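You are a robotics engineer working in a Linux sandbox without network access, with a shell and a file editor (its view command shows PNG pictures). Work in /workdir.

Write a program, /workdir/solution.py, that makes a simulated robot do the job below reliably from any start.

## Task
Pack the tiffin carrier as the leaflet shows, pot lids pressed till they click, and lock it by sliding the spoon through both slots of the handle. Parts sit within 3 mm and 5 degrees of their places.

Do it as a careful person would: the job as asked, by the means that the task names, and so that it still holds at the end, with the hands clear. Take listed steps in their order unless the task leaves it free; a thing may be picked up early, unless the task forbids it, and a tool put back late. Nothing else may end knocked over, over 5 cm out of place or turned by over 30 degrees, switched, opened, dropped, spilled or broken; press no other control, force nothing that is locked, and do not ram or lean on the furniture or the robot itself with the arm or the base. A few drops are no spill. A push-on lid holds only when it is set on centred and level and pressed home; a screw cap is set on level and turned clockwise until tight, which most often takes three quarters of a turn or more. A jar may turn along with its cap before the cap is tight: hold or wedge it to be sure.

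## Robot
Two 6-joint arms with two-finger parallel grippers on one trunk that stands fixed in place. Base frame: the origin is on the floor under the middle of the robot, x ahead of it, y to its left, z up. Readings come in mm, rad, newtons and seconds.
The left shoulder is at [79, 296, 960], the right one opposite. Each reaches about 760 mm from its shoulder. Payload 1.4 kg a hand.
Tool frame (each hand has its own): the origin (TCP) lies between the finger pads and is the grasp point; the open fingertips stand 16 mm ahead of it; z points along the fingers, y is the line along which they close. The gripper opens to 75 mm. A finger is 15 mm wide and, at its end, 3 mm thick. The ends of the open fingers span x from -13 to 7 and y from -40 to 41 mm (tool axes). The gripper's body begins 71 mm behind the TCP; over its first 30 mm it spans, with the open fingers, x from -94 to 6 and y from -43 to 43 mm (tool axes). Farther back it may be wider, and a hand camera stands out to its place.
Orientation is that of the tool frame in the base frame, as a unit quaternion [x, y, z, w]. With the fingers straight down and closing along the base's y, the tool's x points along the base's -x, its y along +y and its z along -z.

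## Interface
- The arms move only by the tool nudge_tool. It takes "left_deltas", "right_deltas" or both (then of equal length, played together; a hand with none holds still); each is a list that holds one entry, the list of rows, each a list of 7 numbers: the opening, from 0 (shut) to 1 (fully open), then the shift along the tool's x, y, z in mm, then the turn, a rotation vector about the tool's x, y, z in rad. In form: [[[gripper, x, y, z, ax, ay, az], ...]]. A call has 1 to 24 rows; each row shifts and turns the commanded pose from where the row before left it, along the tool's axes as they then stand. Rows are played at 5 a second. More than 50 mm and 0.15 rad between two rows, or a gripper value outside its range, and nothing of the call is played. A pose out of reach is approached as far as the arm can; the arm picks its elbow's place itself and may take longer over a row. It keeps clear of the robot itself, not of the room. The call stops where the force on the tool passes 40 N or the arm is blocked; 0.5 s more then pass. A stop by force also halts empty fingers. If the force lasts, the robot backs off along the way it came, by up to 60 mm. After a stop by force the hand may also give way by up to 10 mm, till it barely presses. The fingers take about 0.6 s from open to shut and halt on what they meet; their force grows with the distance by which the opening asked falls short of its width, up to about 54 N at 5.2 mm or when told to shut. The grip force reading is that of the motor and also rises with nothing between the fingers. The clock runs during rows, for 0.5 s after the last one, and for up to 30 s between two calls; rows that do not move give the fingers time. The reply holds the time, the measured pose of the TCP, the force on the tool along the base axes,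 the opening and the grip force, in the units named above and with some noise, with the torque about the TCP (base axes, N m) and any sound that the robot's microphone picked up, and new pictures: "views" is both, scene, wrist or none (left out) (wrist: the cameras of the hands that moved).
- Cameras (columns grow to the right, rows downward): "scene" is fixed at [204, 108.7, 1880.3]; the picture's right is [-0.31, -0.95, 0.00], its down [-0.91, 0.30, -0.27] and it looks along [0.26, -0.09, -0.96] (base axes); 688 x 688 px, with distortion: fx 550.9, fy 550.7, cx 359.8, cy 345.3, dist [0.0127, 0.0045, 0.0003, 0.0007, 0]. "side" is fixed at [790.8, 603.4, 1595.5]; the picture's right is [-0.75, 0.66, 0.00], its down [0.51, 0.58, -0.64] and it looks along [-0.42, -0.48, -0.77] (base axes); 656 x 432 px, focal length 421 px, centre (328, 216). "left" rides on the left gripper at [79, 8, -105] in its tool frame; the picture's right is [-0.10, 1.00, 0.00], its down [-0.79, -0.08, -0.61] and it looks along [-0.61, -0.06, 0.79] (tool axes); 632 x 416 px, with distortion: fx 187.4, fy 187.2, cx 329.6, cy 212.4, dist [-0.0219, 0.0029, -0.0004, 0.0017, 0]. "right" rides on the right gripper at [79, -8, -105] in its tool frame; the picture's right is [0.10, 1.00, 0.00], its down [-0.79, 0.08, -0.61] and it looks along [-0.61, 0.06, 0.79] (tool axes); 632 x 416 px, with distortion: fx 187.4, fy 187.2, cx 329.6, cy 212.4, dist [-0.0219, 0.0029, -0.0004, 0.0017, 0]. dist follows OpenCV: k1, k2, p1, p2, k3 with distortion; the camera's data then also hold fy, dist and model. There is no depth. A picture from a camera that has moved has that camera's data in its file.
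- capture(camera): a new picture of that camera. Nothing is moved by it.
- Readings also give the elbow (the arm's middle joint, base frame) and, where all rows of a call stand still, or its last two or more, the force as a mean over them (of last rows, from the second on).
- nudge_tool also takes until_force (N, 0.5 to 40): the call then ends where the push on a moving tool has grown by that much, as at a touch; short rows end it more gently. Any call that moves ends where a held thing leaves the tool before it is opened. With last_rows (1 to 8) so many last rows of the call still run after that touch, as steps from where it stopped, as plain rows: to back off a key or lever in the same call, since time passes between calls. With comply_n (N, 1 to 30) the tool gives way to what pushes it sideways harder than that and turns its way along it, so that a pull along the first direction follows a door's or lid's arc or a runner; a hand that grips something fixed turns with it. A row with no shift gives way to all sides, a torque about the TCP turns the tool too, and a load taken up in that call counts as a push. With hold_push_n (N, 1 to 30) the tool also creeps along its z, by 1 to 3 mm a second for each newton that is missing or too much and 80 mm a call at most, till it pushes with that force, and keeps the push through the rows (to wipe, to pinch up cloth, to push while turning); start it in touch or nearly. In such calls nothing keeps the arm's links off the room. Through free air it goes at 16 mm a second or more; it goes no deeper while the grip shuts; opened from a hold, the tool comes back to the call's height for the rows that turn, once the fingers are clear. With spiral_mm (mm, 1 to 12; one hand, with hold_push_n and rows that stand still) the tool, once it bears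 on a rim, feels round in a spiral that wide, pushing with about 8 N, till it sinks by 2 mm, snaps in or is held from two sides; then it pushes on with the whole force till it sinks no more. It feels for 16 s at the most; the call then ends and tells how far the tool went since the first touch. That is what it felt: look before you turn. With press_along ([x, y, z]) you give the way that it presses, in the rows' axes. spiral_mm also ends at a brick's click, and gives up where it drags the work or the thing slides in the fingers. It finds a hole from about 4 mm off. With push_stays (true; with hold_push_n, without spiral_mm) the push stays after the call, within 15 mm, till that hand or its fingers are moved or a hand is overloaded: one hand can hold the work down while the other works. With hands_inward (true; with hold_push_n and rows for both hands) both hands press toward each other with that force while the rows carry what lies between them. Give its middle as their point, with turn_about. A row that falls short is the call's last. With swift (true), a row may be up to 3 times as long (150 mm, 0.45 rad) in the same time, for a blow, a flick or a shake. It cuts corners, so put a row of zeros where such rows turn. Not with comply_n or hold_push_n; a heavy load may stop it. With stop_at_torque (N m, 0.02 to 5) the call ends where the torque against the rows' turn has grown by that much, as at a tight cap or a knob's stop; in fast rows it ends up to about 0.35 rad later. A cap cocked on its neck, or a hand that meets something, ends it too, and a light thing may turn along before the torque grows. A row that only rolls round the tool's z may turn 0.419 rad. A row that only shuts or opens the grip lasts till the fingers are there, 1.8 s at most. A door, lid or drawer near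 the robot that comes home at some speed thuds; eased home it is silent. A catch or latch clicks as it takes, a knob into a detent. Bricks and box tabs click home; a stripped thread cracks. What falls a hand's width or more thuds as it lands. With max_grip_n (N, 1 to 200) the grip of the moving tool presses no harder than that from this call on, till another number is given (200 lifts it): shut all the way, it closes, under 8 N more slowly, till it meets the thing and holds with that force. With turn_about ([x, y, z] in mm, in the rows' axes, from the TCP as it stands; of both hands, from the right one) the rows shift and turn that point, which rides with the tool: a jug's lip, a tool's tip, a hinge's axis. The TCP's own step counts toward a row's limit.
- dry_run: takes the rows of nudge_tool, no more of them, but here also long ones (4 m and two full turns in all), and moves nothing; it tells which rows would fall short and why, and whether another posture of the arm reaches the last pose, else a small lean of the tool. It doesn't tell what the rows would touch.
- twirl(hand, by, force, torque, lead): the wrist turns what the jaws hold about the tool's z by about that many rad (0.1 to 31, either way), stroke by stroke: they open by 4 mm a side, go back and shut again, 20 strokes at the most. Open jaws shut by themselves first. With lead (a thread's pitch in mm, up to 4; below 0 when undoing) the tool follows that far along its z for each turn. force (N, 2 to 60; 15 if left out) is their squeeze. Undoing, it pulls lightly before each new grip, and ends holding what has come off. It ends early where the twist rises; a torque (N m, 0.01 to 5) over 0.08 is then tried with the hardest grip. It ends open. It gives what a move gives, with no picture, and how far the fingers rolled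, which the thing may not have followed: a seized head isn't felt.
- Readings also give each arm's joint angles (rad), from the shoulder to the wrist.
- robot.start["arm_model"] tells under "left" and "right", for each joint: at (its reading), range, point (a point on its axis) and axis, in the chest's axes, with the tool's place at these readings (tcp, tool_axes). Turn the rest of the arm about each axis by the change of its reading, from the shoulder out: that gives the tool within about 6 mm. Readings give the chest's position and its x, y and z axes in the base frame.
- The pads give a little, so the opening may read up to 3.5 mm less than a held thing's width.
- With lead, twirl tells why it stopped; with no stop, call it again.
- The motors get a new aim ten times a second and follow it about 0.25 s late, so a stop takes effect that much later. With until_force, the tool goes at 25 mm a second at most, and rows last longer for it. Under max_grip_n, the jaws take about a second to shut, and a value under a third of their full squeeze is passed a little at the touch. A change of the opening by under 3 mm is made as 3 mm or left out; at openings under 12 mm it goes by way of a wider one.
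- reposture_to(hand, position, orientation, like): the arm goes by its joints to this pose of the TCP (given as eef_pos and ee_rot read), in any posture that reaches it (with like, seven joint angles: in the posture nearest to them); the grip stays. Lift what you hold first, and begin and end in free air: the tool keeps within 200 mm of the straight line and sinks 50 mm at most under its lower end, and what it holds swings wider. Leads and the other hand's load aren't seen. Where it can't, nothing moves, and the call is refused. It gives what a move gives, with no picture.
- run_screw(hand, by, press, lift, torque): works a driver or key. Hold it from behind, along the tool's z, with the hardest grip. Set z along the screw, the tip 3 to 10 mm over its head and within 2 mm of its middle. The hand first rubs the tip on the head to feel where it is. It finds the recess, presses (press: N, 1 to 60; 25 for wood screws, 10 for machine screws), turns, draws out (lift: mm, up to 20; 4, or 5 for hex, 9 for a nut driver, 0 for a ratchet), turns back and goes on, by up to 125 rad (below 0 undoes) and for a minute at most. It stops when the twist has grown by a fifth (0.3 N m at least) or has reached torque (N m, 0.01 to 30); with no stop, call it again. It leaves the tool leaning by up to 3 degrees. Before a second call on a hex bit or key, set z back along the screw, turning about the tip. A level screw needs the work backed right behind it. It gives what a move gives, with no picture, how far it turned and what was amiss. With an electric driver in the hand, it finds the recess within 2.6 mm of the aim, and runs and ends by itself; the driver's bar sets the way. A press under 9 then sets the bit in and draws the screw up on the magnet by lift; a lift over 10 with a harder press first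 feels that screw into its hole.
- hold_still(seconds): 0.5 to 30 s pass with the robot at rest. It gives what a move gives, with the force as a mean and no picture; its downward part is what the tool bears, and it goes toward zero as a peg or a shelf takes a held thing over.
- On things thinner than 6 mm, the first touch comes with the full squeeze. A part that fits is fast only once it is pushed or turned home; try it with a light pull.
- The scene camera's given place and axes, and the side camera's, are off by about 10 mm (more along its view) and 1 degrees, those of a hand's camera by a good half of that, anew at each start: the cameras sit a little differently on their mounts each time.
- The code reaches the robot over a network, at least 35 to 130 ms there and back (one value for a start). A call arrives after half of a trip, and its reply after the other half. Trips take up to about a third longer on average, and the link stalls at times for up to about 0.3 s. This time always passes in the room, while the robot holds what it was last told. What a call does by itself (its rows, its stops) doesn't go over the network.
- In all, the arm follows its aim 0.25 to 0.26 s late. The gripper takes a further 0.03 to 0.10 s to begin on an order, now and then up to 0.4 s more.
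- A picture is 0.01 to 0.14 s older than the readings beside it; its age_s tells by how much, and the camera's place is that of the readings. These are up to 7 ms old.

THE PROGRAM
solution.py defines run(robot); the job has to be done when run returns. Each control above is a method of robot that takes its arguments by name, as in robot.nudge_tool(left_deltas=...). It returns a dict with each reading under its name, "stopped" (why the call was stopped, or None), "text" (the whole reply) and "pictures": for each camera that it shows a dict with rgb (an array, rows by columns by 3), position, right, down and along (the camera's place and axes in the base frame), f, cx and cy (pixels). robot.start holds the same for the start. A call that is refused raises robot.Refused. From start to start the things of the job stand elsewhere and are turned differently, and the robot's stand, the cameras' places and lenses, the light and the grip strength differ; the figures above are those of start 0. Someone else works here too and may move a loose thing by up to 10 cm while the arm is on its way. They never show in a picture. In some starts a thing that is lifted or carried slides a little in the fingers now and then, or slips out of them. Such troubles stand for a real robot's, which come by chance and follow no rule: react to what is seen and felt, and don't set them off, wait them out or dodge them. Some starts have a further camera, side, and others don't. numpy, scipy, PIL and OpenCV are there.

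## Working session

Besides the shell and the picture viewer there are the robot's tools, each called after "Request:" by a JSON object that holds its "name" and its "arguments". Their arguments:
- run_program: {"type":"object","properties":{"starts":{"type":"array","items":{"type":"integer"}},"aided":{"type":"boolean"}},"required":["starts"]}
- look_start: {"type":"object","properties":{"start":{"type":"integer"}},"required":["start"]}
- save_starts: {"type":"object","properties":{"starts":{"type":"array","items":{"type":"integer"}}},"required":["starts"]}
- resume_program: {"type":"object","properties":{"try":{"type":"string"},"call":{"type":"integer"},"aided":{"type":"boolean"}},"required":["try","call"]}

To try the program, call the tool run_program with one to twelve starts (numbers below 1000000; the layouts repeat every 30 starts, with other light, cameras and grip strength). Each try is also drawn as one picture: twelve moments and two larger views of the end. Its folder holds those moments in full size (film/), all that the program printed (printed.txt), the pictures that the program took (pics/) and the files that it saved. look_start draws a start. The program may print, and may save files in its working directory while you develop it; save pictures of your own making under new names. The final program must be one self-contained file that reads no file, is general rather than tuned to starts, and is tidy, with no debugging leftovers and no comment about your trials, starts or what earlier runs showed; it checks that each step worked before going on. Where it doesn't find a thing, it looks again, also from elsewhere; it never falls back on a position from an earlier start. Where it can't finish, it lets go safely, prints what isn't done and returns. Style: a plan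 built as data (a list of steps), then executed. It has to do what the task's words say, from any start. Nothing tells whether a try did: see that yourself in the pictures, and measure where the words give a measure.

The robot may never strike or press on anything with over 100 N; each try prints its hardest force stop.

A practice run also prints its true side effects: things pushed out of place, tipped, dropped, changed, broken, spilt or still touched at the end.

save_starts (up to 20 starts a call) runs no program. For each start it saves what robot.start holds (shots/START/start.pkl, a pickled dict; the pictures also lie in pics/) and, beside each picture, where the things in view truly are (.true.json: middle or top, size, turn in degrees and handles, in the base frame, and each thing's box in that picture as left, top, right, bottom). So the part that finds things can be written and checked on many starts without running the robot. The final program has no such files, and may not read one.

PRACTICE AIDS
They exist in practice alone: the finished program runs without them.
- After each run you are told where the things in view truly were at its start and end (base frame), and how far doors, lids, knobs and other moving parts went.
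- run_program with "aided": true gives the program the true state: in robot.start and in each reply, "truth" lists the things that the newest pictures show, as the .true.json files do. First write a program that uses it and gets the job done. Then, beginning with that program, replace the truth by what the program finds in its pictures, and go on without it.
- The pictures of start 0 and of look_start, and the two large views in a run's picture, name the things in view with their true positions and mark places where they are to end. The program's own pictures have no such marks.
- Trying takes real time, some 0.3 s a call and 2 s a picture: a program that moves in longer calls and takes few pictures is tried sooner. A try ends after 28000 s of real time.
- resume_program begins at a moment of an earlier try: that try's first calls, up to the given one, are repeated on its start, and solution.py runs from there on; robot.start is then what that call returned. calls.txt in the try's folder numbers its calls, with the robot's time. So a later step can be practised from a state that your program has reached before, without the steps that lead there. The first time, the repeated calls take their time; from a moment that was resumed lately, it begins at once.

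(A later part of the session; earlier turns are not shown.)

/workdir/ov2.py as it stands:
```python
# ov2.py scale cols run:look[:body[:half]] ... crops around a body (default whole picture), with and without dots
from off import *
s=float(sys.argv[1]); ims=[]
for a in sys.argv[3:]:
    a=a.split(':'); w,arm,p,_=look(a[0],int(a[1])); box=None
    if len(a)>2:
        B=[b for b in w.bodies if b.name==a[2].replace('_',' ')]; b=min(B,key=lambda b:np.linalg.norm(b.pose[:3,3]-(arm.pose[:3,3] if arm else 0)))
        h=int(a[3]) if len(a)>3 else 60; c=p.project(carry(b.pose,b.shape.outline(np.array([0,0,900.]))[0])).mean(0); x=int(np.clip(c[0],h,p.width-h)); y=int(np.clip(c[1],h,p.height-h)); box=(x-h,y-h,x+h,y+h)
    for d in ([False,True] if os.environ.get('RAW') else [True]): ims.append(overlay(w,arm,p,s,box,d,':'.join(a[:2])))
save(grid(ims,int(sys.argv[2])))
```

```bash
cd /workdir && cat hooks.py mk.py lg.py tr.py off.py ed.py sc3.py sc4.py
```

```text
# ================= DEV HOOKS =================
import pickle, time, base64, zlib, traceback, os
np.set_printoptions(precision=1, suppress=True, linewidth=200)
_print = print
class G: T = {}; robot = None; calls = 0; looks = 0; f = None; t0 = time.time(); last = None; limit = 9999; fails = 0
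def log(*a, loud=False):
    _print(*a, file=G.f, flush=True)
    if loud: _print(*a)
class Proxy:
    start = property(lambda s: G.robot.start)
    def __getattr__(s, name):
        if name.startswith('__'): raise AttributeError(name)
        def call(**k):
            if G.calls > G.limit: raise Abort('too many calls')
            t = time.time(); r = getattr(G.robot, name)(**k); u = G.T.setdefault(name[:3], [0, 0]); G.dt = time.time() - t; u[0] += 1; u[1] += round(time.time() - t, 1); G.calls += 1; G.last = r
            if name == 'capture': G.data = r['pictures'][k['camera']]
            return r
        return call
import sys, types
_m = sys.modules.get('core') if __name__ == 'core' else types.ModuleType('core')
for _k, _v in list(globals().items()):
    if isinstance(_v, type) and _v.__module__ == __name__: _v.__module__ = 'core'; setattr(_m, _k, _v)
sys.modules['core'] = _m
Body.__getstate__ = lambda b: {**b.__dict__, 'shape': b.shape if b.name == 'fingers' else None}
def _set(b, d):
    b.__dict__.update(d); b.shape = {n: s for n, s, _ in THINGS}.get(b.name, b.shape)
Body.__setstate__ = _set
def six(T): v = to_vector(T); return np.r_[v[:3], np.degrees(v[3:])]
def wrap(cls, name, after=None, before=None):
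    f = getattr(cls, name)
    def g(*a, **k):
        if before: before(*a, **k)
        try: r = f(*a, **k)
        except Setback as e:
            if after and name in ('play',): after('STOP ' + str(e), *a, **k)
            raise
        if after: after(r, *a, **k)
        return r
    setattr(cls, name, g)
BASEKEYS = ('stopped', 'text', 'time_s', 'pictures', 'chest')
TN = {'pot': 'chutney pot', 'roll': 'pitha roll', 'divider': 'cross divider', 'white laddoo': 'white coconut laddoo', 'handle': 'carrier handle', 'spoon': 'locking spoon'}
def true_of(b, truth=None):
    c = [t for t in truth or G.last.get('truth', ()) if t['name'] == TN.get(b.name, b.name)]
    if not c: return ''
    t = min(c, key=lambda t: np.linalg.norm(t['centre'] - b.pose[:3, 3])); return 'T[%d %d %d y%d t%d]' % (*t['centre'], t['yaw'], t['tilt'])
def v(a, n=1): return '[' + ' '.join(f'{x:.{n}f}' for x in a) + ']'
def a_play(r, arm, commands, **k):
    c = commands[-1]; rd = arm.flange.reading; L = G.last
    extra = {a: b for a, b in L.items() if not a.startswith(BASEKEYS + ('left_', 'right_', 'truth')) and 'allow' not in a}
    log(f'   c{G.calls} {arm.side[0]}{len(commands)} t{L["time_s"]:.1f} r{G.dt:.1f}', v(arm.pose[:3, 3]), 'lag', v(c[:3, 3] - rd[:3, 3]), '%.1f' % apart(c, rd)[1], 'F', v(arm.force, 0), f'g{arm.gap}/{L[arm.side + "_finger_force"]:.0f}', true_of(arm.load) if arm.load else '', r or '', extra or '', k or '')
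    if r: log(L['text'][:1500])
wrap(Arm, 'play', a_play)
def a_creep(r, arm, target, *a, **k): m = arm.miss(target); log('   creep ->', v(m[:3]), v(np.degrees(m[3:])), '' if r else 'SHORT')
wrap(Arm, 'creep', a_creep)
def b_sight(w, picture, arm=None):
    G.before = {b: b.local.copy() for b in w.bodies}; G.hb = arm.pose if arm else None; G.looks += 1
    if DUMP:
        rob = w.robot; pickle.dump((zlib.compress(pickle.dumps((w, arm))), G.data, G.last.get('truth')), open(f'L{G.looks:03d}.pkl', 'wb'))
def a_sight(r, w, picture, arm=None):
    txt = ''
    for b in w.bodies:
        d = six(inverse(G.before[b]) @ b.local)
        if b in G.focus or (b.seen > 100 and b.support < .25): txt += f' | {b.name} {b.seen:.0f} s{b.support:.2f} c{-1 if b.colour is None else b.colour:.1f} d{v(d)}'
    log(f'  LOOK {G.looks} c{G.calls}', arm.side[0] + ' hand%s fg%.2f' % (v(six(inverse(G.hb) @ arm.pose)), arm.fingers.support) if arm else 'scene', txt)
    if DUMP: pickle.dump((picture.pose, [(b.name, b.pose, b.seen, b.support) for b in w.bodies], arm and (arm.pose, arm.gap, arm.sign)), open(f'P{G.looks:03d}.pkl', 'wb'))
G.focus = ()
wrap(World, 'sight', a_sight, b_sight)
wrap(Job, 'watch', None, lambda job, arm, *b, **k: setattr(G, 'focus', b))
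wrap(World, 'locate', None, lambda w, s, p: log(' locate', [b.name for b in s] if len(s) < 9 else 'all', len(p)))
def describe(T):
    z = T[:3, 2]; y = T[:3, 1]; h = np.degrees(np.arctan2(-y[0], y[1])); zz = inverse(turn(Z, h))[:3, :3] @ z
    return 'h%.0f p%.0f r%.0f' % (h, np.degrees(np.arcsin(zz[0])), np.degrees(np.arcsin(y[2])))
G.quiet = False
def a_choose(way, job, step, *a, **k):
    if G.quiet: return
    log(f' WAY {step.name} {way.arm.side} cost {way.cost:.1f} drop {way.drop} from', way.part.pose[:3, 3], 'pick', describe(way.origin @ way.grip), 'put', describe(job.goal(step) @ way.put_turn @ way.grip), 'grip', way.grip[:3, 3])
wrap(Job, 'choose', a_choose)
def a_reh(r, job, place, limit): log(' REHEARSE', v(six(place)), '%.1f' % r, 'cpu %.0f' % time.process_time())
_reh = Job.rehearse
def rehearse(job, place, limit):
    G.quiet = True; r = _reh(job, place, limit); G.quiet = False; a_reh(r, job, place, limit); return r
Job.rehearse = rehearse
wrap(Job, 'misfit', lambda r, job, part, step: log('  MISFIT', part.name, v(r), v(six(inverse(job.goal(step)) @ part.pose))))
def print(*a, **k):
    if 'file' not in k: _print('!!', *a, file=G.f, flush=True)
    _print(*a, **k)
def tpose(t): return pose(t['centre']) @ turn(Z, t['yaw'])
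def report(job, step):
    F = job.frame.pose; txt = ''
    log('  FRAME', v(six(F)), *[f'| {b.name} {v(six(inverse(F) @ b.pose))} {true_of(b)}' for b in job.packed][-2:])
    truth = G.last.get('truth') or ()
    if step.action != 'pack' or not job.packed or not truth: return
    b = job.packed[-1]; ref = [t for t in truth if t['name'] == ('red tin' if step.name.startswith('pot') or step.name == 'green tin' else 'green tin')]
    mine = [t for t in truth if t['name'] == TN.get(b.name, b.name)]
    if mine and ref:
        t = min(mine, key=lambda t: np.linalg.norm(t['centre'] - b.pose[:3, 3])); R = pose(ref[0]['centre']) @ turn(Z, (ref[0]['yaw'] + 180) % 180 - 90)
        log('  TRUE', b.name, v(carry(inverse(R), t['centre'])), 'yaw %.0f tilt %.0f' % ((t['yaw'] - yaw_of(R)) % 180 - 90, t['tilt']), 'basetilt', ref[0]['tilt'], 'est', v(six(inverse(job.goal(step)) @ b.pose)), 'goal', v(step.place[:3, 3]))
class Abort(Exception): pass
Job.ATTEMPTS = 4
def run(robot):
    G.robot = robot; G.f = open('log.txt', 'w'); first = 0
    key = round(robot.start['left_eef_pos'][0] + robot.start['right_eef_pos'][1], 1); steps = SUBSETS.get(key, SUBSETS[None])
    log('BEGIN', time.time(), key, steps)
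    try:
        if STATE: job, first, G.calls, G.looks = pickle.loads(zlib.decompress(base64.b64decode(STATE)))
        else: job = Job(Proxy())
        G.limit = G.calls + 200 + 36 * len([k for k in steps if k >= first])
        for k in [k for k in steps if k >= first]:
            open(f'S{k:02d}.bin', 'wb').write(zlib.compress(pickle.dumps((job, k, G.calls, G.looks))))
            log(f'STEP {k} {PLAN[k].name} call {G.calls} real {time.time() - G.t0:.0f} cpu {time.process_time():.0f}', {a: (b[0], round(b[1])) for a, b in G.T.items()})
            ok = job.do(PLAN[k]); report(job, PLAN[k])
            if not ok:
                log('FAILED', k, PLAN[k].name, loud=True); G.fails += 1; job.finish()
                if G.fails > 2 or any(a.load for a in job.world.arms) or PLAN[k].name.endswith('tin'): break
                job.packed += job.candidates(PLAN[k])[:1]
        open(f'S{k + 1:02d}.bin', 'wb').write(zlib.compress(pickle.dumps((job, k + 1, G.calls, G.looks))))
        job.finish(); log('DONE call', G.calls, loud=True)
    except Exception:
        log(traceback.format_exc()[-1500:]); print(traceback.format_exc().splitlines()[-1])
    log('END', G.calls, round(time.time() - G.t0), round(time.process_time()), G.T, (G.last or {}).get('time_s'), time.time())
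# mk.py SPEC [run step]: builds the dev solution.py. SPEC like "0-22" or "0-22;5:0,1,9,15-22" (per start subsets); with run and step it holds the state saved before that step
import sys,base64,subprocess,re,os,pickle
subprocess.run(['./build.sh']); state=''; S={}
for part in sys.argv[1].split(';'):
    who,_,ks=part.rpartition(':'); ks=[k for r in ks.split(',') for k in range(int(r.split('-')[0]),int(r.split('-')[-1])+1)]
    for n in who.split(',') if who else [None]:
        if n is not None: s=pickle.load(open(f'shots/{n}/start.pkl','rb')); n=round(float(s['left_eef_pos'][0]+s['right_eef_pos'][1]),1)
        S[n]=ks
if len(sys.argv)>3:
    import glob; d=glob.glob(f'runs/{sys.argv[2]}*')[0]; k=int(sys.argv[3]); state=base64.b64encode(open(f'{d}/S{k:02d}.bin','rb').read()).decode()
    print(d,[l for l in open(d+'/log.txt') if l.startswith((f'STEP {k} ','DONE'))])
extra=open('extra.py').read() if os.environ.get('X') else ''
open('solution.py','w').write(open('core.py').read()+open('hooks.py').read()+extra+f'\nSUBSETS={S}\nDUMP={os.environ.get("DUMP",1)}\nSTATE="{state}"\n')
# lg.py run step_from step_to [filter]: compact log view
import sys,re
run,a,b=sys.argv[1],int(sys.argv[2]),int(sys.argv[3]); lo,hi=(int(x) for x in sys.argv[4].split('-')) if len(sys.argv)>4 else (0,9999)
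on=False; c=0; name=''
for l in open(f'runs/{run}/log.txt'):
    l=l.rstrip()
    m=re.match(r'STEP (\d+) (.*) call',l)
    if m: on=a<=int(m.group(1))<=b; name=m.group(2); l=l.split(' real')[0]
    if not on: continue
    m=re.match(r'\s+c(\d+) ',l)
    if m:
        c=int(m.group(1)); l=re.sub(r' t[\d.]+ r[\d.]+','',l); l=re.sub(r"\{'max_grip_n.*",'',l); l=re.sub(r"\{'the (\w+) (\w+) leant on something, up to (\d+) N': ''",r'LEANT \2 \3',l); l=re.sub(r'/\d+','',l)
    if not lo<=c<=hi and not l.startswith(('STEP','!!',' WAY')): continue
    if l.startswith('   creep') and 'SHORT' not in l: continue
    if l.startswith('  LOOK'):
        p=l.split(' | '); l=re.sub(r' hand\[([^ ]+ [^ ]+ [^ ]+) [^\]]*\]',r' h[\1]',p[0]); 
        for q in p[1:]:
            d=[float(x) for x in q[q.index('d[')+2:-1].split()]
            if q.startswith(name) and (max(map(abs,d))>0.05) or max(map(abs,d))>0.9: l+=' | '+re.sub(r' c-?[\d.]+','',q)
    print(l.strip().replace('-0.0','0').replace('0.0','0'))
# tr.py run name: when a thing truly moved
import sys,glob,pickle,re,numpy as np
d='runs/'+sys.argv[1]; calls={int(l.split()[1]):l.split()[2] for l in open(d+'/log.txt') if l.startswith('  LOOK')}; seen={}
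for f in sorted(glob.glob(d+'/L*.pkl')):
    n=int(re.findall(r'L(\d+)',f)[-1]); truth=pickle.load(open(f,'rb'))[2] or ()
    for t in truth:
        if any(k in t['name'] for k in sys.argv[2:]):
            v=np.r_[t['centre'],t['yaw'],t['tilt']]; old=seen.setdefault(t['name'],[])
            if not any(abs(v-o).max()<3 for o in old): old.append(v); print(n,calls.get(n),t['name'],v)
# offline access to the dumps: from off import *
import sys,types,glob,io
core=types.ModuleType('core'); sys.modules['core']=core
exec(open('/workdir/core.py').read()+open('/workdir/hooks.py').read().replace("\nwrap(","\n0 and wrap("),core.__dict__)
from core import *
def grid(ims,cols):
    h=max(i.shape[0] for i in ims);w=max(i.shape[1] for i in ims); M=np.zeros((h*-(-len(ims)//cols),w*cols,3),np.uint8)
    for k,i in enumerate(ims): M[k//cols*h:k//cols*h+i.shape[0],k%cols*w:k%cols*w+i.shape[1]]=i
    return M
def save(im,n='v/m0.png'): cv2.imwrite(n,im[...,::-1])
def rdir(run): return sorted(glob.glob(f'/workdir/runs/{run}*'))[0]
def look(run,n,after=True):
    "world, arm, picture (with rgb), truth of look n"
    d=rdir(run); z,data,truth=pickle.load(open(f'{d}/L{n:03d}.pkl','rb')); w,arm=pickle.loads(zlib.decompress(z))
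    p=Picture(data); p.rgb=np.asarray(data['rgb'])[...,:3]; p.pose=(arm.camera if arm else w.scene).pose; p.block_out(arm.hulls() if arm else [])
    if after:
        C,B,A=pickle.load(open(f'{d}/P{n:03d}.pkl','rb'))
        if arm: arm.hand.local=inverse(arm.flange.pose)@A[0]; arm.camera.local=inverse(A[0])@C; arm.fingers.shape=gripper_shape(arm.gap,arm.sign)
        p.pose=C
        for b,(_,T,b.seen,b.support) in zip(w.bodies,B): b.parent=None; b.local=T
    return w,arm,p,truth
def overlay(w,arm,p,s=2,box=None,dots=True,label=''):
    x0,y0,x1,y1=box or (0,0,p.width,p.height)
    im=cv2.resize(np.ascontiguousarray(p.rgb[y0:y1,x0:x1]),None,fx=s,fy=s,interpolation=cv2.INTER_CUBIC)
    if dots:
        class C: pose=p.pose
        S=Sighting(w.belief,p,C,w.bodies,arm and arm.fingers); S.pick_edges()
        for b,(P,_) in S.edges.items():
            for u in (p.project(carry(b.pose,P))-[x0,y0]+.5)*s-.5: cv2.circle(im,(int(u[0]*16),int(u[1]*16)),10 if s<3 else 14,(0,255,0),-1,cv2.LINE_AA,4)
    if arm: im=np.ascontiguousarray(im[::-1,::-1])
    cv2.putText(im,str(label),(3,14),0,.5,(255,255,0)); return im
def state(run,k): return pickle.loads(zlib.decompress(open(f'{rdir(run)}/S{k:02d}.bin','rb').read()))[0]
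def ortho(p,T,O,U,V,ru,rv,s=4,label=''):
    u,vv=np.meshgrid(np.arange(ru[0],ru[1],1/s),np.arange(rv[1],rv[0],-1/s))
    P=carry(T,(np.array(O,float)+u[...,None]*U+vv[...,None]*V).reshape(-1,3)).reshape(u.shape+(3,))
    im=cv2.remap(p.rgb,p.project(P).astype(np.float32),None,cv2.INTER_CUBIC); st=10
    for a in range(-(-ru[0]//st)*st,ru[1],st):
        x=int(round((a-ru[0])*s))
        if a%20==0 or s>4: cv2.putText(im,str(a),(x+2,10),0,.33,(0,255,255))
        for b in range(-(-rv[0]//st)*st,rv[1],st):
            y=int(round((rv[1]-b)*s)); im[max(y-1,0):y+1,max(x-1,0):x+1]=(0,255,0)
    for b in range(-(-rv[0]//st)*st,rv[1],st): cv2.putText(im,str(b),(0,int((rv[1]-b)*s)-2),0,.33,(0,255,255))
    cv2.putText(im,str(label),(25,25),0,.4,(255,255,0)); return im
def square(b): return min(b.pose@HALF_TURNS,key=lambda f:abs(yaw_of(f)))
def sub(p,a,b,n=1):
    p=p if '.' in p else __import__('glob').glob(f'/workdir/src/s{p}_*.py')[0]
    s=open(p).read(); assert a in s,(p,a); assert n!=1 or s.count(a)==1,('many',p,a); open(p,'w').write(s.replace(a,b))
def cut(p,a,b,new):
    p=p if '.' in p else __import__('glob').glob(f'/workdir/src/s{p}_*.py')[0]
    s=open(p).read(); i=s.index(a); j=s.index(b,i) if b else len(s); open(p,'w').write(s[:i]+new+s[j:])
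# offline: rehearsal and dry plan with routes on saved worlds
from sc import *
import time
G.f=sys.stdout; print=core._print
def detail(job,step,way):
    H=HANDLING[step.name]; a=way.arm; T=way.origin@way.grip; P=moved(job.goal(step)@way.put_turn@way.grip,way.drop*Z); w=job.world
    c=lambda T,g,wo:clearance(a,T[None],g,w.solids(wo))[0]
    return f'{step.name[:7]} {a.side[0]} c{way.cost:.0f} d{way.drop} {describe(T)} r{a.room(T[None])[0]:.0f} c{c(T,H.width+H.spare,None):.0f} > {describe(P)} r{a.room(P[None])[0]:.0f} c{c(P,H.width+H.release,way.part):.1f}'
def jump(arm,T): arm.flange.read(arm.flange.reading_for(T))
def trav(w,arm,T):
    try: r=route(arm,T,w.solids(arm.load)); s=str([round(float(c)) for _,c in r])
    except Setback as e: s='NOWAY'
    jump(arm,T); return s
def move(job,step,whim):
    w=job.world; job.way=way=job.choose(step); arm,part=way.arm,way.part; H=HANDLING[step.name]; txt=detail(job,step,way)
    for a in w.arms:
        if a is not arm: txt+=' park'*(trav(w,a,a.parking())=='NOWAY')
    part.local=job.homes[part]=way.origin; T=part.pose@way.grip; r1=trav(w,arm,drawn_back(T,55)); jump(arm,T); part.settle(arm.hand,part.pose,np.zeros(6)); arm.load=part; arm.gap=H.width; jump(arm,moved(T,H.lift*Z))
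    r2=trav(w,arm,job.holding_at(way,step,step.entry[0])); P=job.holding_at(way,step,(0,0,0))
    part.settle(step.base and w[step.base],job.goal(step)@way.put_turn,np.zeros(6)); arm.load=None; arm.gap=H.width+H.release; jump(arm,drawn_back(P,30))
    if VERB or way.cost-.5*way.drop>14 or 'NOWAY' in r1+r2 or 'park' in txt or step.base is None: print('  ',txt,r1,r2)
Job.move=move; VERB=os.environ.get('V')
if __name__=="__main__":
  for st in map(int,sys.argv[1:]):
    job,w=load(st); job.frame_home=job.frame.pose; job.homes={}; print('START',st,v(job.frame.pose[:2,3],0))
    for step in PLAN:
        try: getattr(job,step.action)(step,0)
        except Setback as e: print('  ',e); p=job.candidates(step)[0]; p.settle(w[step.base],job.goal(step),np.zeros(6)); job.packed.append(p)
# per-step costs for frame places, with the handle in place or away
from sc3 import *
def costs(job,place,away):
    w=job.world; before=[(b,b.parent,b.local) for b in w.bodies]; job.frame.local=place; out=[]; red=w['red tin'].pose.copy(); H=w['handle']; keep=H.local
    for k,step in enumerate(PLAN):
        if step.base is None: continue
        if away and k==2: H.local=shift(0,-2000,759)
        if away and step.name=='handle': H.local=keep
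        try: way=job.choose(step); part,cost=way.part,way.cost-.5*way.drop; s=way.arm.side[0]
        except Setback: part,cost,s=job.candidates(step)[0],99,'-'
        if cost>9: out.append(f'{k}{s}:{cost:.0f}')
        part.parent=w[step.base]; part.local=inverse(part.parent.pose)@job.goal(step); job.packed.append(part)
    for b,p,l in before: b.parent,b.local=p,l
    job.packed=[]; return ' '.join(out)
if __name__=='__main__':
  for st in map(int,sys.argv[1:]):
    job,w=load(st); home=square(job.frame); print('START',st,v(home[:2,3],0))
    for d,a in ((0,0),0),((-36,0),-12),((-33,-23),-12),((-33,23),-12),((-40,0),0),((-33,-23),0):
        place=moved(home,np.r_[d,0])@turn(Z,a); print(' ',d,a,'|',costs(job,place,0),'  ||',costs(job,place,1))
```

```bash
cd /workdir && grep -n '^!!\|^STEP\|FAILED' runs/024_start22/log.txt | cut -c1-70 | awk 'NR>14' ; python3 lg.py 024_start22 16 18 | cut -c1-190 | head -130
```

```text
439:STEP 14 white laddoo call 280 real 975 cpu 58 {'nud': (218, 795), 
472:STEP 15 yellow tin call 299 real 1030 cpu 61 {'nud': (232, 841), '
510:STEP 16 roll call 326 real 1101 cpu 65 {'nud': (253, 900), 'cap': 
519:!! roll: the roll is not where it was
555:STEP 17 roll call 352 real 1187 cpu 70 {'nud': (272, 972), 'cap': 
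590:STEP 18 roll call 374 real 1265 cpu 73 {'nud': (290, 1041), 'cap':
620:STEP 19 carrier lid call 391 real 1322 cpu 76 {'nud': (303, 1090),
657:STEP 20 handle call 417 real 1392 cpu 78 {'nud': (324, 1152), 'cap
688:STEP 21 spoon call 436 real 1435 cpu 80 {'nud': (338, 1187), 'cap'
STEP 16 roll call 326
WAY roll right cost 14.5 drop 16 from [ 386.4 -350.4  759.1] pick h-90 p40 r0 put h89 p39 r-1 grip [-0.   5.4 20.5]
c327 l22 [141.6 503.5 1009.0] lag [0.3 0.3 0.1] 0.3 F [-1 -3 -2] g16.4
c328 r8 [385.3 -356.6 834.3] lag [1.1 -0.9 0.8] 0.1 F [-3 -1 -1] g41.6
c329 r1 [385.3 -356.5 834.1] lag [1.2 -1.0 1.0] 0.1 F [2 0 0] g32.5
LOOK 85 c330 r h[0.5 0.1 0] fg0.41
LOOK 86 c330 r h[0 0 0] fg0.41
LOOK 87 c330 r h[0 0 0] fg0.41  | roll 182 s0.18 d[0.1 0 0 0 0 0]
LOOK 88 c330 r h[0 0 0] fg0.41  | roll 184 s0.17 d[0.2 0 -0.1 0 0 0]
!! roll: the roll is not where it was
c331 r8 [142.5 -502.4 1010.5] lag [-0.1 -3.6 -0.8] 0.3 F [-0 2 -2] g32.5
locate ['roll'] 1
LOOK 89 c332 scene  | roll 89 s0.62 d[-1.1 0.5 0 0 0 0]
c333 r9 [311.6 -306.5 1008.8] lag [-0.4 0.2 0.1] 0.1 F [-3 0 -1] g32.5
LOOK 90 c334 r h[-0.6 0 0.5] fg0.61  | roll 83 s0.51 d[0.3 -0.5 0 0 0 0.2]
c335 r9 [142.9 -504.2 1008.9] lag [-1.3 -0.8 0.4] 0.3 F [-0 2 -2] g32.5
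WAY roll right cost 14.9 drop 16 from [ 334.2 -356.   759.1] pick h-90 p40 r-0 put h89 p39 r-1 grip [-0.   5.4 20.5]
c336 r7 [335.0 -361.3 833.7] lag [-1.5 -1.2 0.9] 0.3 F [-2 -2 -0] g32.5
c337 r1 [335.1 -361.2 833.6] lag [-1.6 -1.3 1.0] 0.3 F [-0 -1 -0] g32.5
LOOK 91 c338 r h[0.2 0.2 0] fg0.41  | roll 180 s0.26 d[-0.1 2.1 0 0 0 0.1]
LOOK 92 c338 r h[0.1 0 0.1] fg0.41  | roll 179 s0.27 d[0 0.1 0 0 0 -0.1]
c339 r2 [335.2 -363.3 806.5] lag [-1.5 -0.2 0.5] 0.1 F [1 1 0] g32.5
c340 r2 [334.3 -364.4 779.8] lag [-1.3 0.5 0.3] 0.1 F [0 0 1] g32.5
c341 r2 [334.3 -364.9 778.7] lag [-1.3 0.9 1.4] 0.1 F [-1 -0 -0] g18.5
c342 r4 [332.6 -364.5 832.1] lag [0.4 -0.2 2.0] 0.1 F [-1 -0 -2] g18.5 T[344 -340 822 y-90 t0]
c344 r33 [438.3 39.1 951.8] lag [0.1 1.0 1.3] 0.1 F [-4 -3 -2] g18.5 T[450 47 943 y89 t1]
LOOK 93 c345 r h[-0.1 -1.0 -0.8] fg0.45  | frame 473 s0.18 d[-0.6 1.9 -0.1 0.1 0 0.1] | roll 69 s0.28 d[0 0.4 -0.1 -0.5 0 -0.1]
LOOK 94 c345 r h[0 -0.2 -0.1] fg0.45  | frame 479 s0.23 d[0.5 1.1 -0.2 0.2 -0.1 -0.1] | roll 68 s0.22 d[0 0.9 -0.9 -0.1 0 -0.3]
c346 r3 [436.8 38.6 914.6] lag [1.4 2.0 1.7] 0.5 F [2 2 -0] g18.5 T[447 49 904 y89 t1]
c347 r1 [438.8 40.6 916.3] lag [0.8 0.8 0.6] 0.5 F [-2 -1 -1] g18.5 T[449 50 907 y89 t1]
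LOOK 95 c348 r h[0 0.1 -0.1] fg0.51
LOOK 96 c348 r h[0 0 0] fg0.51
c349 r1 [438.8 39.5 902.8] lag [0.9 0.8 1.3] 0.6 F [0 0 1] g18.5 T[449 50 893 y89 t1]
c350 r1 [439.6 39.8 902.6] lag [0.1 0.5 1.5] 0.1 F [-2 -1 -0] g24.5
c351 r3 [439.1 39.9 931.6] lag [0.8 0.8 2.1] 0.1 F [4 3 1] g24.5
LOOK 97 c352 r h[0.4 0.8 0.4] fg0.49
LOOK 98 c352 r h[0 0.1 0] fg0.49
MISFIT roll [0.6 0.2] [-0.3 0.3 -0.3 -0.2 -0.1 -0.1]
FRAME [473.4 32.5 758.9 0 0 -0.1] | yellow tin [0.3 -0.3 105.1 -1.3 0.9 179.2]  | roll [-34.0 0.6 107.7 -0.8 -0.9 -0.9] T[449 51 878 y90 t1]
TRUE roll [-35.0 0 36.0] yaw 0 tilt 1 basetilt 1 est [-0.3 0.3 -0.3 -0.2 -0.1 -0.1] goal [-34.0 0 3.4]
STEP 17 roll call 352
WAY roll right cost 10.4 drop 8 from [ 282.3 -355.8  759.1] pick h-90 p40 r-0 put h89 p39 r-1 grip [-0.   5.4 20.5]
c354 r27 [282.8 -359.8 836.8] lag [0 -1.0 -0.2] 0.3 F [1 -0 1] g24.5
c355 r1 [282.2 -359.8 836.1] lag [0.6 -1.0 0.5] 0.3 F [0 0 -0] g32.5
LOOK 99 c356 r h[0.4 0.1 0.1] fg0.48  | roll 179 s0.29 d[0.2 2.0 0 0 0 0]
LOOK 100 c356 r h[0.1 0.1 0.1] fg0.48  | roll 179 s0.29 d[-0.1 0.1 0 0 0 0]
c357 r2 [282.8 -360.8 808.1] lag [0.1 -0.6 0.3] 0.2 F [-1 0 1] g32.5
c358 r3 [280.9 -363.2 779.3] lag [1.6 -0.6 0.7] 0.3 F [-2 -0 2] g32.5
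c359 r1 [282.5 -364.1 779.0] lag [0.9 0.3 1.1] 0.3 F [1 1 -1] g32.5
c360 r2 [283.0 -364.1 779.0] lag [0.4 0.3 1.1] 0.2 F [0 0 1] g17.1
c361 r4 [281.8 -363.9 833.4] lag [2.1 -0.2 1.7] 0.3 F [-0 0 -2] g14.0 T[293 -340 823 y-90 t1]
c363 r33 [474.1 38.7 951.8] lag [0.4 0.5 2.1] 0.1 F [-5 -3 -3] g14.0 T[485 49 942 y89 t1]
LOOK 101 c364 r h[-0.2 -0.2 -0.4] fg0.40  | frame 291 s0.26 d[-1.0 0.6 -0.1 0.1 0 0]
LOOK 102 c364 r h[0 0 0] fg0.40
c365 r1 [473.0 38.0 950.4] lag [-0.3 1.7 3.4] 0.4 F [-6 -3 -1] g14.0 T[483 49 940 y89 t0]
c366 r1 [471.8 40.7 953.7] lag [-0.1 0 1.4] 0.3 F [-2 -2 -2] g14.0 T[484 50 943 y89 t0]
c367 r3 [471.7 39.2 915.8] lag [0.4 0.4 1.2] 0.4 F [5 4 -0] g14.0 T[482 51 905 y89 t0]
LOOK 103 c368 r h[0.5 0.5 0.7] fg0.38
LOOK 104 c368 r h[0 0.1 0.1] fg0.38
c369 r2 [471.9 39.6 894.7] lag [1.3 -0.3 2.1] 0.4 F [5 3 0] g14.0 T[483 51 885 y89 t0]
c370 r1 [471.9 39.3 893.6] lag [1.9 -0.5 3.7] 0.6 F [2 1 0] g14.0 T[483 51 884 y89 t0]
c371 r1 [473.2 39.1 895.4] lag [1.3 -0.5 3.0] 0.3 F [-4 -2 -1] g14.0 T[484 50 886 y89 t1]
c372 r1 [474.1 39.7 897.3] lag [0.4 -1.1 1.1] 0.2 F [-3 -1 1] g24.8
c373 r3 [475.1 40.1 929.1] lag [0 -0.8 1.4] 0.3 F [-6 -3 -0] g24.8
LOOK 105 c374 r h[-0.7 0.1 -0.6] fg0.47
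LOOK 106 c374 r h[0 0 0] fg0.47
MISFIT roll [0.4 0.2] [0.3 0.2 0.1 -0.1 -0.2 -0.1]
FRAME [472.4 33.2 758.8 0.1 0.1 -0.3] | roll [-35.3 0.2 107.7 -0.6 -0.8 -0.8] T[449 51 878 y90 t1] | roll [0.3 -0.2 108.6 -0.6 -0.9 -0.6] T[484 50 878 y89 t1]
TRUE roll [0 -1.0 36.0] yaw -1 tilt 1 basetilt 1 est [0.3 0.2 0.1 -0.1 -0.2 -0.1] goal [0 0 3.4]
STEP 18 roll call 374
WAY roll right cost 13.6 drop 8 from [ 390.5 -304.8  759.1] pick h90 p40 r-10 put h89 p40 r-11 grip [-1.8  5.4 20.3]
c375 r13 [377.6 -301.1 833.2] lag [2.3 1.0 1.9] 0.4 F [-2 1 -0] g24.8
c376 r1 [377.3 -301.0 833.0] lag [2.7 0.9 2.1] 0.4 F [-0 0 0] g32.9
LOOK 107 c377 r h[-0.1 0 0.1] fg0.52  | roll 183 s0.47 d[1.2 -1.1 0 0 0 -0.5]
c378 r2 [383.7 -302.0 807.4] lag [1.0 1.6 0.8] 0.3 F [-2 0 1] g32.9
c379 r3 [390.6 -300.2 780.5] lag [0.4 1.0 0.1] 0.4 F [1 0 1] g32.9
c380 r2 [391.0 -299.8 779.9] lag [0 0.6 0.6] 0.4 F [-1 -0 0] g18.9
c381 r4 [390.7 -298.6 833.2] lag [0.9 -0.3 2.2] 0.3 F [-0 0 -1] g18.9 T[403 -287 822 y-91 t4]
c382 r17 [504.3 38.3 954.4] lag [0.4 0.4 0.6] 0.2 F [-5 -2 -1] g18.9 T[517 49 945 y-91 t5]
LOOK 108 c383 r h[0.2 -0.3 -0.4] fg0.50  | roll 69 s0.21 d[0 0.3 0.1 0 0 0]
LOOK 109 c383 r h[0.1 0 -0.1] fg0.50  | roll 69 s0.21 d[0 0.4 0 0 -0.1 0]
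c384 r3 [503.8 38.6 914.1] lag [0.9 0.1 3.1] 0.4 F [3 1 -1] g18.9 T[517 49 904 y-91 t5]
c385 r1 [504.7 38.8 916.2] lag [0.2 -0.4 2.4] 0.4 F [3 2 -1] g18.9 T[518 49 905 y-91 t5]
LOOK 110 c386 r h[0.7 0 0.5] fg0.61
LOOK 111 c386 r h[0.1 0 0] fg0.62
c387 r2 [503.0 37.7 896.6] lag [1.5 0.8 2.1] 0.6 F [5 3 0] g18.9 T[516 48 886 y-91 t5]
c388 r1 [504.1 39.4 896.8] lag [1.3 -0.3 1.4] 0.4 F [-5 -4 -1] g18.9 T[518 50 888 y-91 t5]
c389 r1 [504.6 39.0 897.2] lag [0.8 0.1 1.1] 0.6 F [-1 -0 -1] g24.8
c390 r3 [500.8 40.2 925.0] lag [-0.4 -1.2 3.4] 0.3 F [0 1 -1] g24.8
LOOK 112 c391 r h[0.4 -0.3 0.1] fg0.63
LOOK 113 c391 r h[0.1 -0.1 -0.1] fg0.63
MISFIT roll [1.1 0.1] [-0.1 0.8 0.7 0 0 0.1]
FRAME [471.8 34.1 758.8 0.1 0.2 -0.2] | roll [-1.6 0 108.6 -0.6 -0.9 -0.4] T[484 50 878 y89 t1] | roll [33.9 0.2 109.6 -0.5 -0.7 -0.4] T[519 50 878 y-91 t1]
TRUE roll [35.0 -1.0 36.0] yaw -1 tilt 1 basetilt 1 est [-0.1 0.8 0.7 0 0 0.1] goal [34.0 0 3.4]
```

```bash
cd /workdir && grep -n 'c36[0-3] \|c341 \|c342 \|c38[01] ' runs/024_start22/log.txt | cut -c1-220; cat runs/024_start22/printed.txt | tail -5; ls runs/024_start22 | grep -v '^[LPS][0-9]'; for f in runs/02*/log.txt; do grep -A1 "max_grip_n': 3" $f | grep -o ' g[0-9.]*/[0-9]*' | tr '\n' ' '; echo $f; done | grep ' g' | cut -c1-250
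```

```text
534:   c341 r2 t483.3 r3.0 [334.3 -364.9 778.7] lag [-1.3 0.9 1.4] 0.1 F [-1 -0 -0] g18.5/3    {'max_grip_n': 3}
535:   c342 r4 t484.7 r2.7 [332.6 -364.5 832.1] lag [0.4 -0.2 2.0] 0.1 F [-1 -0 -2] g18.5/4 T[344 -340 822 y-90 t0]   
565:   c360 r2 t512.7 r3.5 [283.0 -364.1 779.0] lag [0.4 0.3 1.1] 0.2 F [0 0 1] g17.1/8    {'max_grip_n': 3}
566:   c361 r4 t514.6 r4.7 [281.8 -363.9 833.4] lag [2.1 -0.2 1.7] 0.3 F [-0 0 -2] g14.0/7 T[293 -340 823 y-90 t1]   
568:   c363 r33 t522.5 r6.2 [474.1 38.7 951.8] lag [0.4 0.5 2.1] 0.1 F [-5 -3 -3] g14.0/6 T[485 49 942 y89 t1]   
598:   c380 r2 t541.0 r4.5 [391.0 -299.8 779.9] lag [0.0 0.6 0.6] 0.4 F [-1 -0 0] g18.9/3    {'max_grip_n': 3}
599:   c381 r4 t542.4 r3.6 [390.7 -298.6 833.2] lag [0.9 -0.3 2.2] 0.3 F [-0 0 -1] g18.9/3 T[403 -287 822 y-91 t4]   
roll: the roll is not where it was
DONE call 477
calls.txt
film
film.png
log.txt
pics
printed.txt
solution.py
 g36.2/4  g36.2/4  g37.1/4  g37.1/4  g37.1/6  g37.1/6  g36.8/5  g36.8/5  g36.5/5  g36.5/5  g41.5/6 runs/020_start13/log.txt
 g36.8/6  g36.8/6  g36.8/6  g36.8/6  g37.5/4  g37.5/4  g37.0/2  g37.0/2  g18.1/4  g18.1/4  g18.1/4  g18.1/4  g18.9/3  g18.9/3 runs/024_start0/log.txt
 g36.8/6  g36.8/6  g36.5/4  g36.5/5  g37.1/5  g37.1/4  g36.8/3  g36.8/3  g18.3/3  g18.3/4  g18.8/3  g18.8/3  g18.8/3  g18.8/3 runs/024_start13/log.txt
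 g36.3/4  g36.3/4  g35.9/12  g36.5/6  g37.2/5  g37.2/6  g36.7/4  g36.7/3  g17.8/6  g17.8/7  g18.0/5  g18.0/5  g17.6/7  g17.6/6 runs/024_start2/log.txt
 g36.4/8  g36.8/7  g36.0/3  g36.0/3  g37.1/6  g37.1/7  g36.8/7  g36.8/7  g18.5/3  g18.5/4  g17.1/8  g14.0/7  g18.9/3  g18.9/3 runs/024_start22/log.txt
 g36.7/6  g36.7/6  g36.4/4  g36.4/4  g37.2/6  g37.2/5  g37.2/6  g37.4/3 runs/024_start3/log.txt
 g37.4/3  g37.4/3  g37.7/2  g37.7/2  g37.4/6  g37.4/6  g36.7/6  g36.7/6  g18.0/5  g18.0/5  g19.0/4  g19.0/4  g18.7/3  g19.0/3 runs/024_start9/log.txt
```

```bash
cd /workdir && grep -n '^!!\|^STEP\|FAILED' runs/024_start0/log.txt | cut -c1-60 | grep -B1 '!!' ; python3 tr.py 024_start0 green red roll carrier | head -40; python3 lg.py 024_start0 19 19 | cut -c1-170 | head -70
```

```text
123:STEP 3 pot call 76 real 311 cpu 40 {'nud': (58, 220), 'c
132:!! pot: the green tin has been moved
--
250:STEP 6 pot lid call 162 real 621 cpu 56 {'nud': (126, 48
266:!! pot lid: the frame has been moved
--
657:STEP 17 roll call 422 real 1442 cpu 94 {'nud': (330, 118
665:!! roll: the roll is not where it was
--
738:STEP 19 carrier lid call 468 real 1585 cpu 103 {'nud': (
750:!! carrier lid: the fingers came down on the carrier lid
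769:!! carrier lid: the fingers came down on the carrier lid
788:!! carrier lid: the fingers came down on the carrier lid
1 c3 red tin [420. 445. 787. -90.   0.]
1 c3 pitha roll [ 343. -290.  769.  -90.    0.]
1 c3 green tin [580. 445. 787. -90.   0.]
1 c3 pitha roll [ 395. -290.  769.  -90.    0.]
1 c3 pitha roll [ 447. -290.  769.  -90.    0.]
1 c3 carrier lid [553. 308. 791.   0.  21.]
1 c3 carrier handle [410. 100. 798. -90.   0.]
9 c39 red tin [421.  90. 962. -96.   1.]
10 c44 red tin [502.  78. 961. -98.   0.]
11 c46 red tin [502.  78. 940. -98.   0.]
12 c50 red tin [501.  78. 802. -98.   0.]
14 c54 red tin [500.  77. 791. -99.   0.]
49 c184 pitha roll [ 386. -236.  769.  -90.    0.]
61 c250 carrier lid [419. 443. 825.  88.   0.]
62 c253 carrier lid [421. 447. 781.  89.   0.]
63 c257 carrier lid [421. 448. 771.  89.   0.]
65 c267 green tin [ 420.   90.  962. -104.    1.]
66 c272 green tin [ 500.   80.  961. -101.    0.]
67 c275 green tin [ 501.   79.  941. -101.    0.]
68 c279 green tin [ 502.   81.  851. -102.    0.]
69 c283 green tin [ 502.   80.  842. -102.    1.]
107 c412 pitha roll [ 470.   87.  946. -103.    1.]
109 c416 pitha roll [ 467.   81.  905. -102.    1.]
111 c422 pitha roll [ 467.   83.  878. -101.    1.]
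120 c443 pitha roll [ 502.   77.  945. -102.    1.]
122 c446 pitha roll [ 502.   78.  905. -102.    1.]
124 c451 pitha roll [ 502.   79.  878. -102.    1.]
129 c462 pitha roll [ 535.   72.  944. -102.    9.]
131 c464 pitha roll [ 532.   76.  906. -101.   10.]
133 c468 pitha roll [ 536.   74.  878. -102.    1.]
142 c510 carrier lid [424. 450. 771.  89.   0.]
145 c526 carrier lid [420.  99. 939.  28.   1.]
146 c531 carrier lid [499.  78. 940.  28.   1.]
147 c535 carrier lid [501.  78. 925.  28.   1.]
149 c544 carrier handle [ 5.010e+02  8.200e+01  1.027e+03 -1.010e+02  1.000e+00]
150 c547 carrier handle [ 5.000e+02  8.000e+01  1.013e+03 -1.010e+02  1.000e+00]
151 c549 carrier handle [ 501.   80.  997. -100.    1.]
152 c553 carrier handle [ 501.   80.  968. -100.    0.]
STEP 19 carrier lid call 468
WAY carrier lid left cost 5.6 drop 0 from [405.8 454.1 759.5] pick h40 p50 r-0 put h-11 p50 r1 grip [-3.7  0.  26.6]
c470 r26 [143.3 -504.0 1008.9] lag [-3.6 -2.0 2.0] 0.3 F [-0 2 -2] g24.9
c471 l8 [404.4 449.7 842.5] lag [-3.2 0.8 -1.7] 0.4 F [-0 -0 2] g16.3
c472 l1 [403.3 449.7 841.5] lag [-2.1 0.8 -0.7] 0.3 F [-0 -1 0] g44.2
LOOK 135 c473 l h[0.2 -0.3 0.2] fg0.40  | carrier lid 492 s0.47 d[0.3 1.4 0.1 0 0 0]
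c474 l2 [402.0 451.6 813.8] lag [-1.6 -0.6 -1.1] 0.3 F [1 0 1] g44.2
c475 l2 [404.4 454.6 789.2] lag [-3.9 -2.1 -4.0] 1.2 F [0 -0 2] g44.2
c476 l1 [405.7 454.9 788.7] lag [-6.8 -3.5 -5.5] 1.8 F [-2 -0 3] g44.2
c477 l1 [404.8 455.1 788.9] lag [-8.3 -5.1 -7.3] 2.4 F [2 -0 2] g44.2
c478 l1 [404.4 455.8 789.4] lag [-2.1 -0.9 -1.6] 0.5 F [1 1 -0] g44.2
creep -> [-2.2 -2.8 -3.0] [0.2 1.1 0.1] SHORT
!! carrier lid: the fingers came down on the carrier lid
c479 l2 [402.8 455.9 814.0] lag [-2.0 -1.8 0.4] 0.2 F [1 0 -2] g44.2
c480 l2 [402.0 453.7 841.3] lag [-1.9 -2.0 0] 0.2 F [-0 0 -3] g44.2
c481 l7 [141.6 500.8 1008.6] lag [-2.0 1.6 0.4] 0.4 F [-1 -2 -1] g44.2
locate ['carrier lid'] 1
LOOK 136 c482 scene  | carrier lid 260 s0.62 d[-0.9 0.9 0 0 0 0]
c483 l6 [332.8 419.2 1009.7] lag [-1.8 2.1 -0.6] 0.4 F [-2 -1 -1] g44.2
LOOK 137 c484 l h[0 0.1 0] fg0.46  | carrier lid 275 s0.57 d[0 0.3 0 0 0 0]
c485 l6 [143.1 506.5 1007.1] lag [-3.3 -1.3 1.7] 0.6 F [1 1 0] g44.2
WAY carrier lid left cost 6.6 drop 0 from [406.1 454.1 759. ] pick h60 p35 r-0 put h-11 p35 r1 grip [-4.2  0.  28.1]
c486 l7 [402.0 451.2 844.4] lag [-0.7 -1.0 -1.5] 0.2 F [-2 0 1] g44.2
c487 l1 [402.0 451.1 844.3] lag [-0.7 -0.9 -1.4] 0.4 F [-1 -0 -0] g44.2
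LOOK 138 c488 l h[0.4 -0.2 0.5] fg0.29  | carrier lid 552 s0.46 d[0.4 1.5 0.1 0 -0.1 0]
c489 l2 [403.5 451.0 817.1] lag [-2.7 -0.3 -1.9] 0.3 F [-1 -1 0] g44.2
c490 l3 [404.4 453.8 790] lag [-4.1 -2.6 -4.2] 1.0 F [-1 -2 6] g44.2
c491 l1 [404.4 454.4 789.5] lag [-5.2 -4.8 -5.7] 1.4 F [-4 -3 10] g44.2
c492 l1 [405.7 455.6 790.5] lag [-3.0 -1.8 -1.4] 0.7 F [-2 -1 2] g44.2
creep -> [-2.9 -4.1 -3.2] [0.4 1.1 0] SHORT
!! carrier lid: the fingers came down on the carrier lid
c493 l2 [403.4 454.3 816.1] lag [-0.8 -1.3 -0.1] 0.3 F [0 0 -2] g44.2
c494 l2 [402.4 450.9 842.2] lag [-0.7 -0.4 -0.1] 0.6 F [0 -0 -1] g44.2
c495 l7 [142.5 502.5 1008.1] lag [-1.7 1.2 1.0] 0.4 F [-1 -2 -1] g44.2
locate ['carrier lid'] 1
LOOK 139 c496 scene  | carrier lid 260 s0.62 d[1.0 -0.4 0 0 0 0]
c497 l6 [336.5 422.5 1008.3] lag [-4.0 0.2 1.0] 0.3 F [-4 -1 -2] g44.2
LOOK 140 c498 l h[0 -0.5 -0.3] fg0.47  | carrier lid 277 s0.55 d[-0.2 0.4 0 0 0 0]
c499 l6 [140.5 504.4 1008.1] lag [-2.0 0.1 1.2] 0.3 F [-0 -2 -2] g44.2
WAY carrier lid left cost 6.6 drop 0 from [407.9 456.  759. ] pick h40 p50 r-0 put h-11 p51 r1 grip [-3.7  0.  26.6]
c500 l8 [404.1 453.3 841.2] lag [-1.1 0.5 0.5] 0.5 F [-1 0 1] g44.2
c501 l1 [404.1 453.2 841.1] lag [-1.1 0.6 0.6] 0.4 F [-0 -0 1] g44.2
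LOOK 141 c502 l h[0.5 -0.3 0.3] fg0.42  | carrier lid 495 s0.48 d[0.2 1.1 0.2 0 0 0]
c503 l2 [404.3 453.3 814.5] lag [-1.5 0.8 -0.5] 0.3 F [0 -0 1] g44.2
c504 l3 [407.9 456.1 788.7] lag [-4.9 -0.8 -3.0] 1.0 F [-2 -1 4] g44.2
c505 l1 [407.9 457.3 788.5] lag [-7.3 -3.1 -4.8] 1.8 F [-1 -1 1] g44.2
c506 l1 [408.8 458.6 789.6] lag [-2.5 -1.0 -0.3] 0.3 F [-0 -0 -2] g44.2
creep -> [-4.2 -4.0 -3.7] [-0.1 1.1 0.1] SHORT
!! carrier lid: the fingers came down on the carrier lid
c507 l2 [408.1 457.9 815.8] lag [-3.1 -1.1 0.3] 0.3 F [0 0 -1] g44.2
c508 l2 [404.0 454.9 841.8] lag [-2.1 -0.9 -0.6] 0.2 F [1 -0 -1] g44.2
c509 l7 [140.7 505.7 1008.6] lag [-1.4 -2.2 0.2] 0.3 F [-0 -2 -2] g44.2
locate ['carrier lid'] 1
LOOK 142 c510 scene  | carrier lid 260 s0.62 d[1.1 -0.3 0 0 0 0]
c511 l6 [334.2 420.8 1010.8] lag [-2.3 0 -1.9] 0.4 F [-3 -0 -2] g44.2
LOOK 143 c512 l h[0 -0.5 -0.3] fg0.47  | carrier lid 274 s0.57 d[-0.2 0.3 0 0 0 0]
c513 l6 [141.4 505.1 1007.9] lag [-2.2 -1.7 -0.1] 0.6 F [1 1 1] g44.2
WAY carrier lid left cost 6.6 drop 0 from [407.9 456.  759. ] pick h50 p50 r-0 put h-11 p51 r1 grip [-3.7  0.  26.6]
c514 l8 [405.1 451.5 840.4] lag [-1.4 0.5 -0.1] 0.2 F [-2 0 1] g44.2
c515 l1 [405.1 451.4 839.7] lag [-1.4 0.6 0.6] 0.2 F [-1 -1 1] g44.2
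LOOK 144 c516 l h[0.6 -0.2 0.4] fg0.47  | carrier lid 502 s0.50 d[0.5 0.7 0.2 0 0 0]
c517 l2 [406.7 452.7 813.4] lag [-3.1 -0.5 -1.2] 0.2 F [-0 -1 2] g44.2
c518 l2 [408.1 455.9 788.6] lag [-5.4 -2.2 -3.6] 1.0 F [-0 -1 3] g44.2
c519 l1 [407.7 455.2 788.3] lag [-6.9 -2.8 -5.3] 1.7 F [0 -0 2] g44.2
c520 l1 [407.3 455.4 787.9] lag [-8.1 -3.8 -6.6] 2.2 F [-2 -1 3] g44.2
c521 l1 [408.2 456.3 789.1] lag [-2.6 -1.3 -1.5] 0.6 F [-1 -0 -0] g44.2
c522 l2 [408.4 456.4 789.1] lag [-2.8 -1.4 -1.5] 0.4 F [-1 -0 0] g28.5
c523 l5 [406.9 456.5 841.7] lag [-0.2 -0.5 2.2] 0.6 F [0 -1 -2] g28.5 T[423 448 824 y89 t1]
c524 l11 [385.5 183.2 978.2] lag [-0.6 -1.8 1.9] 0.4 F [-2 1 -3] g28.5 T[396 177 961 y27 t1]
c525 l7 [409.2 104.5 956.4] lag [1.1 -3.1 2.1] 0.9 F [-2 2 -1] g28.5 T[420 99 939 y28 t1]
```

```bash
cd /workdir && for r in 024_start13 024_start22 024_start9 024_start2; do echo $r; python3 lg.py $r 19 19 | grep -B4 -m1 'g28' | cut -c1-120; done; python3 lg.py 024_start0 8 8 | cut -c1-150 | head -16; RAW=0 python3 ov2.py 3 2 "024_start0:135:carrier lid:90" "024_start0:138:carrier lid:90"
```

```text
024_start13
c488 l2 [464.5 250.8 788.5] lag [-2.6 0.8 -0.8] 0.9 F [-1 0 4] g44.7
c489 l1 [464.5 251.1 788.7] lag [-4.4 0.7 -2.7] 1.3 F [1 -0 2] g44.7
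c490 l1 [464.4 252.5 788.2] lag [-6.1 -0.6 -4.0] 1.8 F [1 0 4] g44.7
c491 l1 [465.3 253.5 789.4] lag [-0.3 -0.8 1.3] 0.7 F [-1 1 1] g44.7
c492 l2 [465.4 254.3 789.8] lag [-0.4 -1.6 0.9] 0.6 F [0 -0 -0] g28.7
024_start22
c400 l3 [493.7 212.3 787.9] lag [-3.5 0.6 -3.6] 0.8 F [-0 0 3] g44.4
c401 l1 [493.2 212.1 787.7] lag [-5.3 0.9 -4.8] 1.4 F [1 0 2] g44.4
c402 l1 [492.7 211.4 787.7] lag [-6.7 1.9 -6.0] 1.8 F [0 0 2] g44.4
c403 l1 [493.9 211.8 788.6] lag [-1.2 0.6 -1.9] 0.4 F [0 -1 1] g44.4
c404 l2 [494.5 211.9 788.3] lag [-1.8 0.5 -1.6] 0.4 F [1 -1 1] g28.7
024_start9
c659 l3 [584.3 215.1 787.7] lag [-3.1 1.2 -2.4] 0.6 F [-1 -1 1] g44.5
c660 l1 [584.3 215.3 787.8] lag [-5.3 1.2 -3.6] 1.3 F [-3 0 2] g44.5
c661 l1 [583.8 214.8 788.0] lag [-6.8 1.9 -5.0] 1.8 F [3 -1 2] g44.5
c662 l1 [585.8 213.0 789.3] lag [-1.7 1.4 -0.8] 0.4 F [-2 1 1] g44.5
c663 l2 [585.3 213.5 788.8] lag [-1.2 0.9 -0.3] 0.2 F [0 0 -0] g28.9
024_start2
c962 l3 [502.3 169.0 788.0] lag [-1.5 -1.0 0.4] 0.2 F [0 0 2] g44.4
c963 l1 [502.3 169.4 788.0] lag [-2.6 -0.3 -1.0] 1.0 F [1 -0 1] g44.4
c964 l1 [502.3 169.1 788.0] lag [-4.0 0.7 -2.4] 1.4 F [0 -1 0] g44.4
c965 l1 [501.9 166.8 788.5] lag [0.2 -0.6 3.5] 0.2 F [0 -0 2] g44.4
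c966 l2 [502.1 167.4 788.9] lag [0 -1.2 3.1] 0.2 F [2 -1 -1] g28.6
STEP 8 carrier lid call 235
WAY carrier lid left cost 5.6 drop 0 from [539.1 320.7 779.7] pick h-61 p29 r13 put h30 p45 r0 grip [-4.   0.  27.3]
c236 l6 [456.0 106.3 877.7] lag [-2.8 -1.0 -1.4] 0.3 F [2 -2 -1] g49.0
c237 l6 [391.7 127.7 910] lag [-3.9 -1.2 0.2] 0.4 F [2 -1 0] g49.0
c238 l6 [523.4 307.6 863.2] lag [-2.6 -0.7 -3.8] 0.3 F [-3 0 -0] g49.0
c239 l1 [523.3 308.1 862.5] lag [-2.5 -1.2 -3.1] 0.3 F [-0 -1 0] g44.1
LOOK 60 c240 l h[-0.1 0.9 -0.2] fg0.50  | carrier lid 510 s0.46 d[0.1 -0.5 0.6 -0.4 0.4 0]
c241 l2 [528.6 310.3 835.0] lag [-2.2 -0.2 -2.5] 0.6 F [-1 0 2] g44.1
c242 l3 [536.5 311.9 807.8] lag [-3.7 1.4 -3.7] 0.9 F [-2 -1 3] g44.1
c243 l1 [537.2 311.1 807.9] lag [-5.2 3.5 -4.6] 1.3 F [-1 -0 3] g44.1
c244 l1 [537.7 311.6 807.5] lag [-7.1 4.8 -5.1] 2.1 F [0 -0 4] g44.1
c245 l1 [537.6 311.5 807.6] lag [-8.6 6.3 -5.8] 2.3 F [1 -1 4] g44.1
c246 l1 [539.2 309.0 808.4] lag [-4.8 1.6 -3.0] 0.7 F [2 -1 1] g44.1
c247 l2 [539.0 308.7 807.9] lag [-4.6 1.9 -2.6] 0.9 F [1 0 3] g28.8
c248 l4 [537.0 308.4 859.4] lag [-1.3 -0.7 1.3] 0.5 F [-0 -1 -2] g28.8 T[551 308 842 y-1 t21]
c249 l18 [403.6 451.1 843.4] lag [-0.1 1.6 1.3] 0.5 F [-1 0 -0] g28.8 T[419 443 824 y88 t0]
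```

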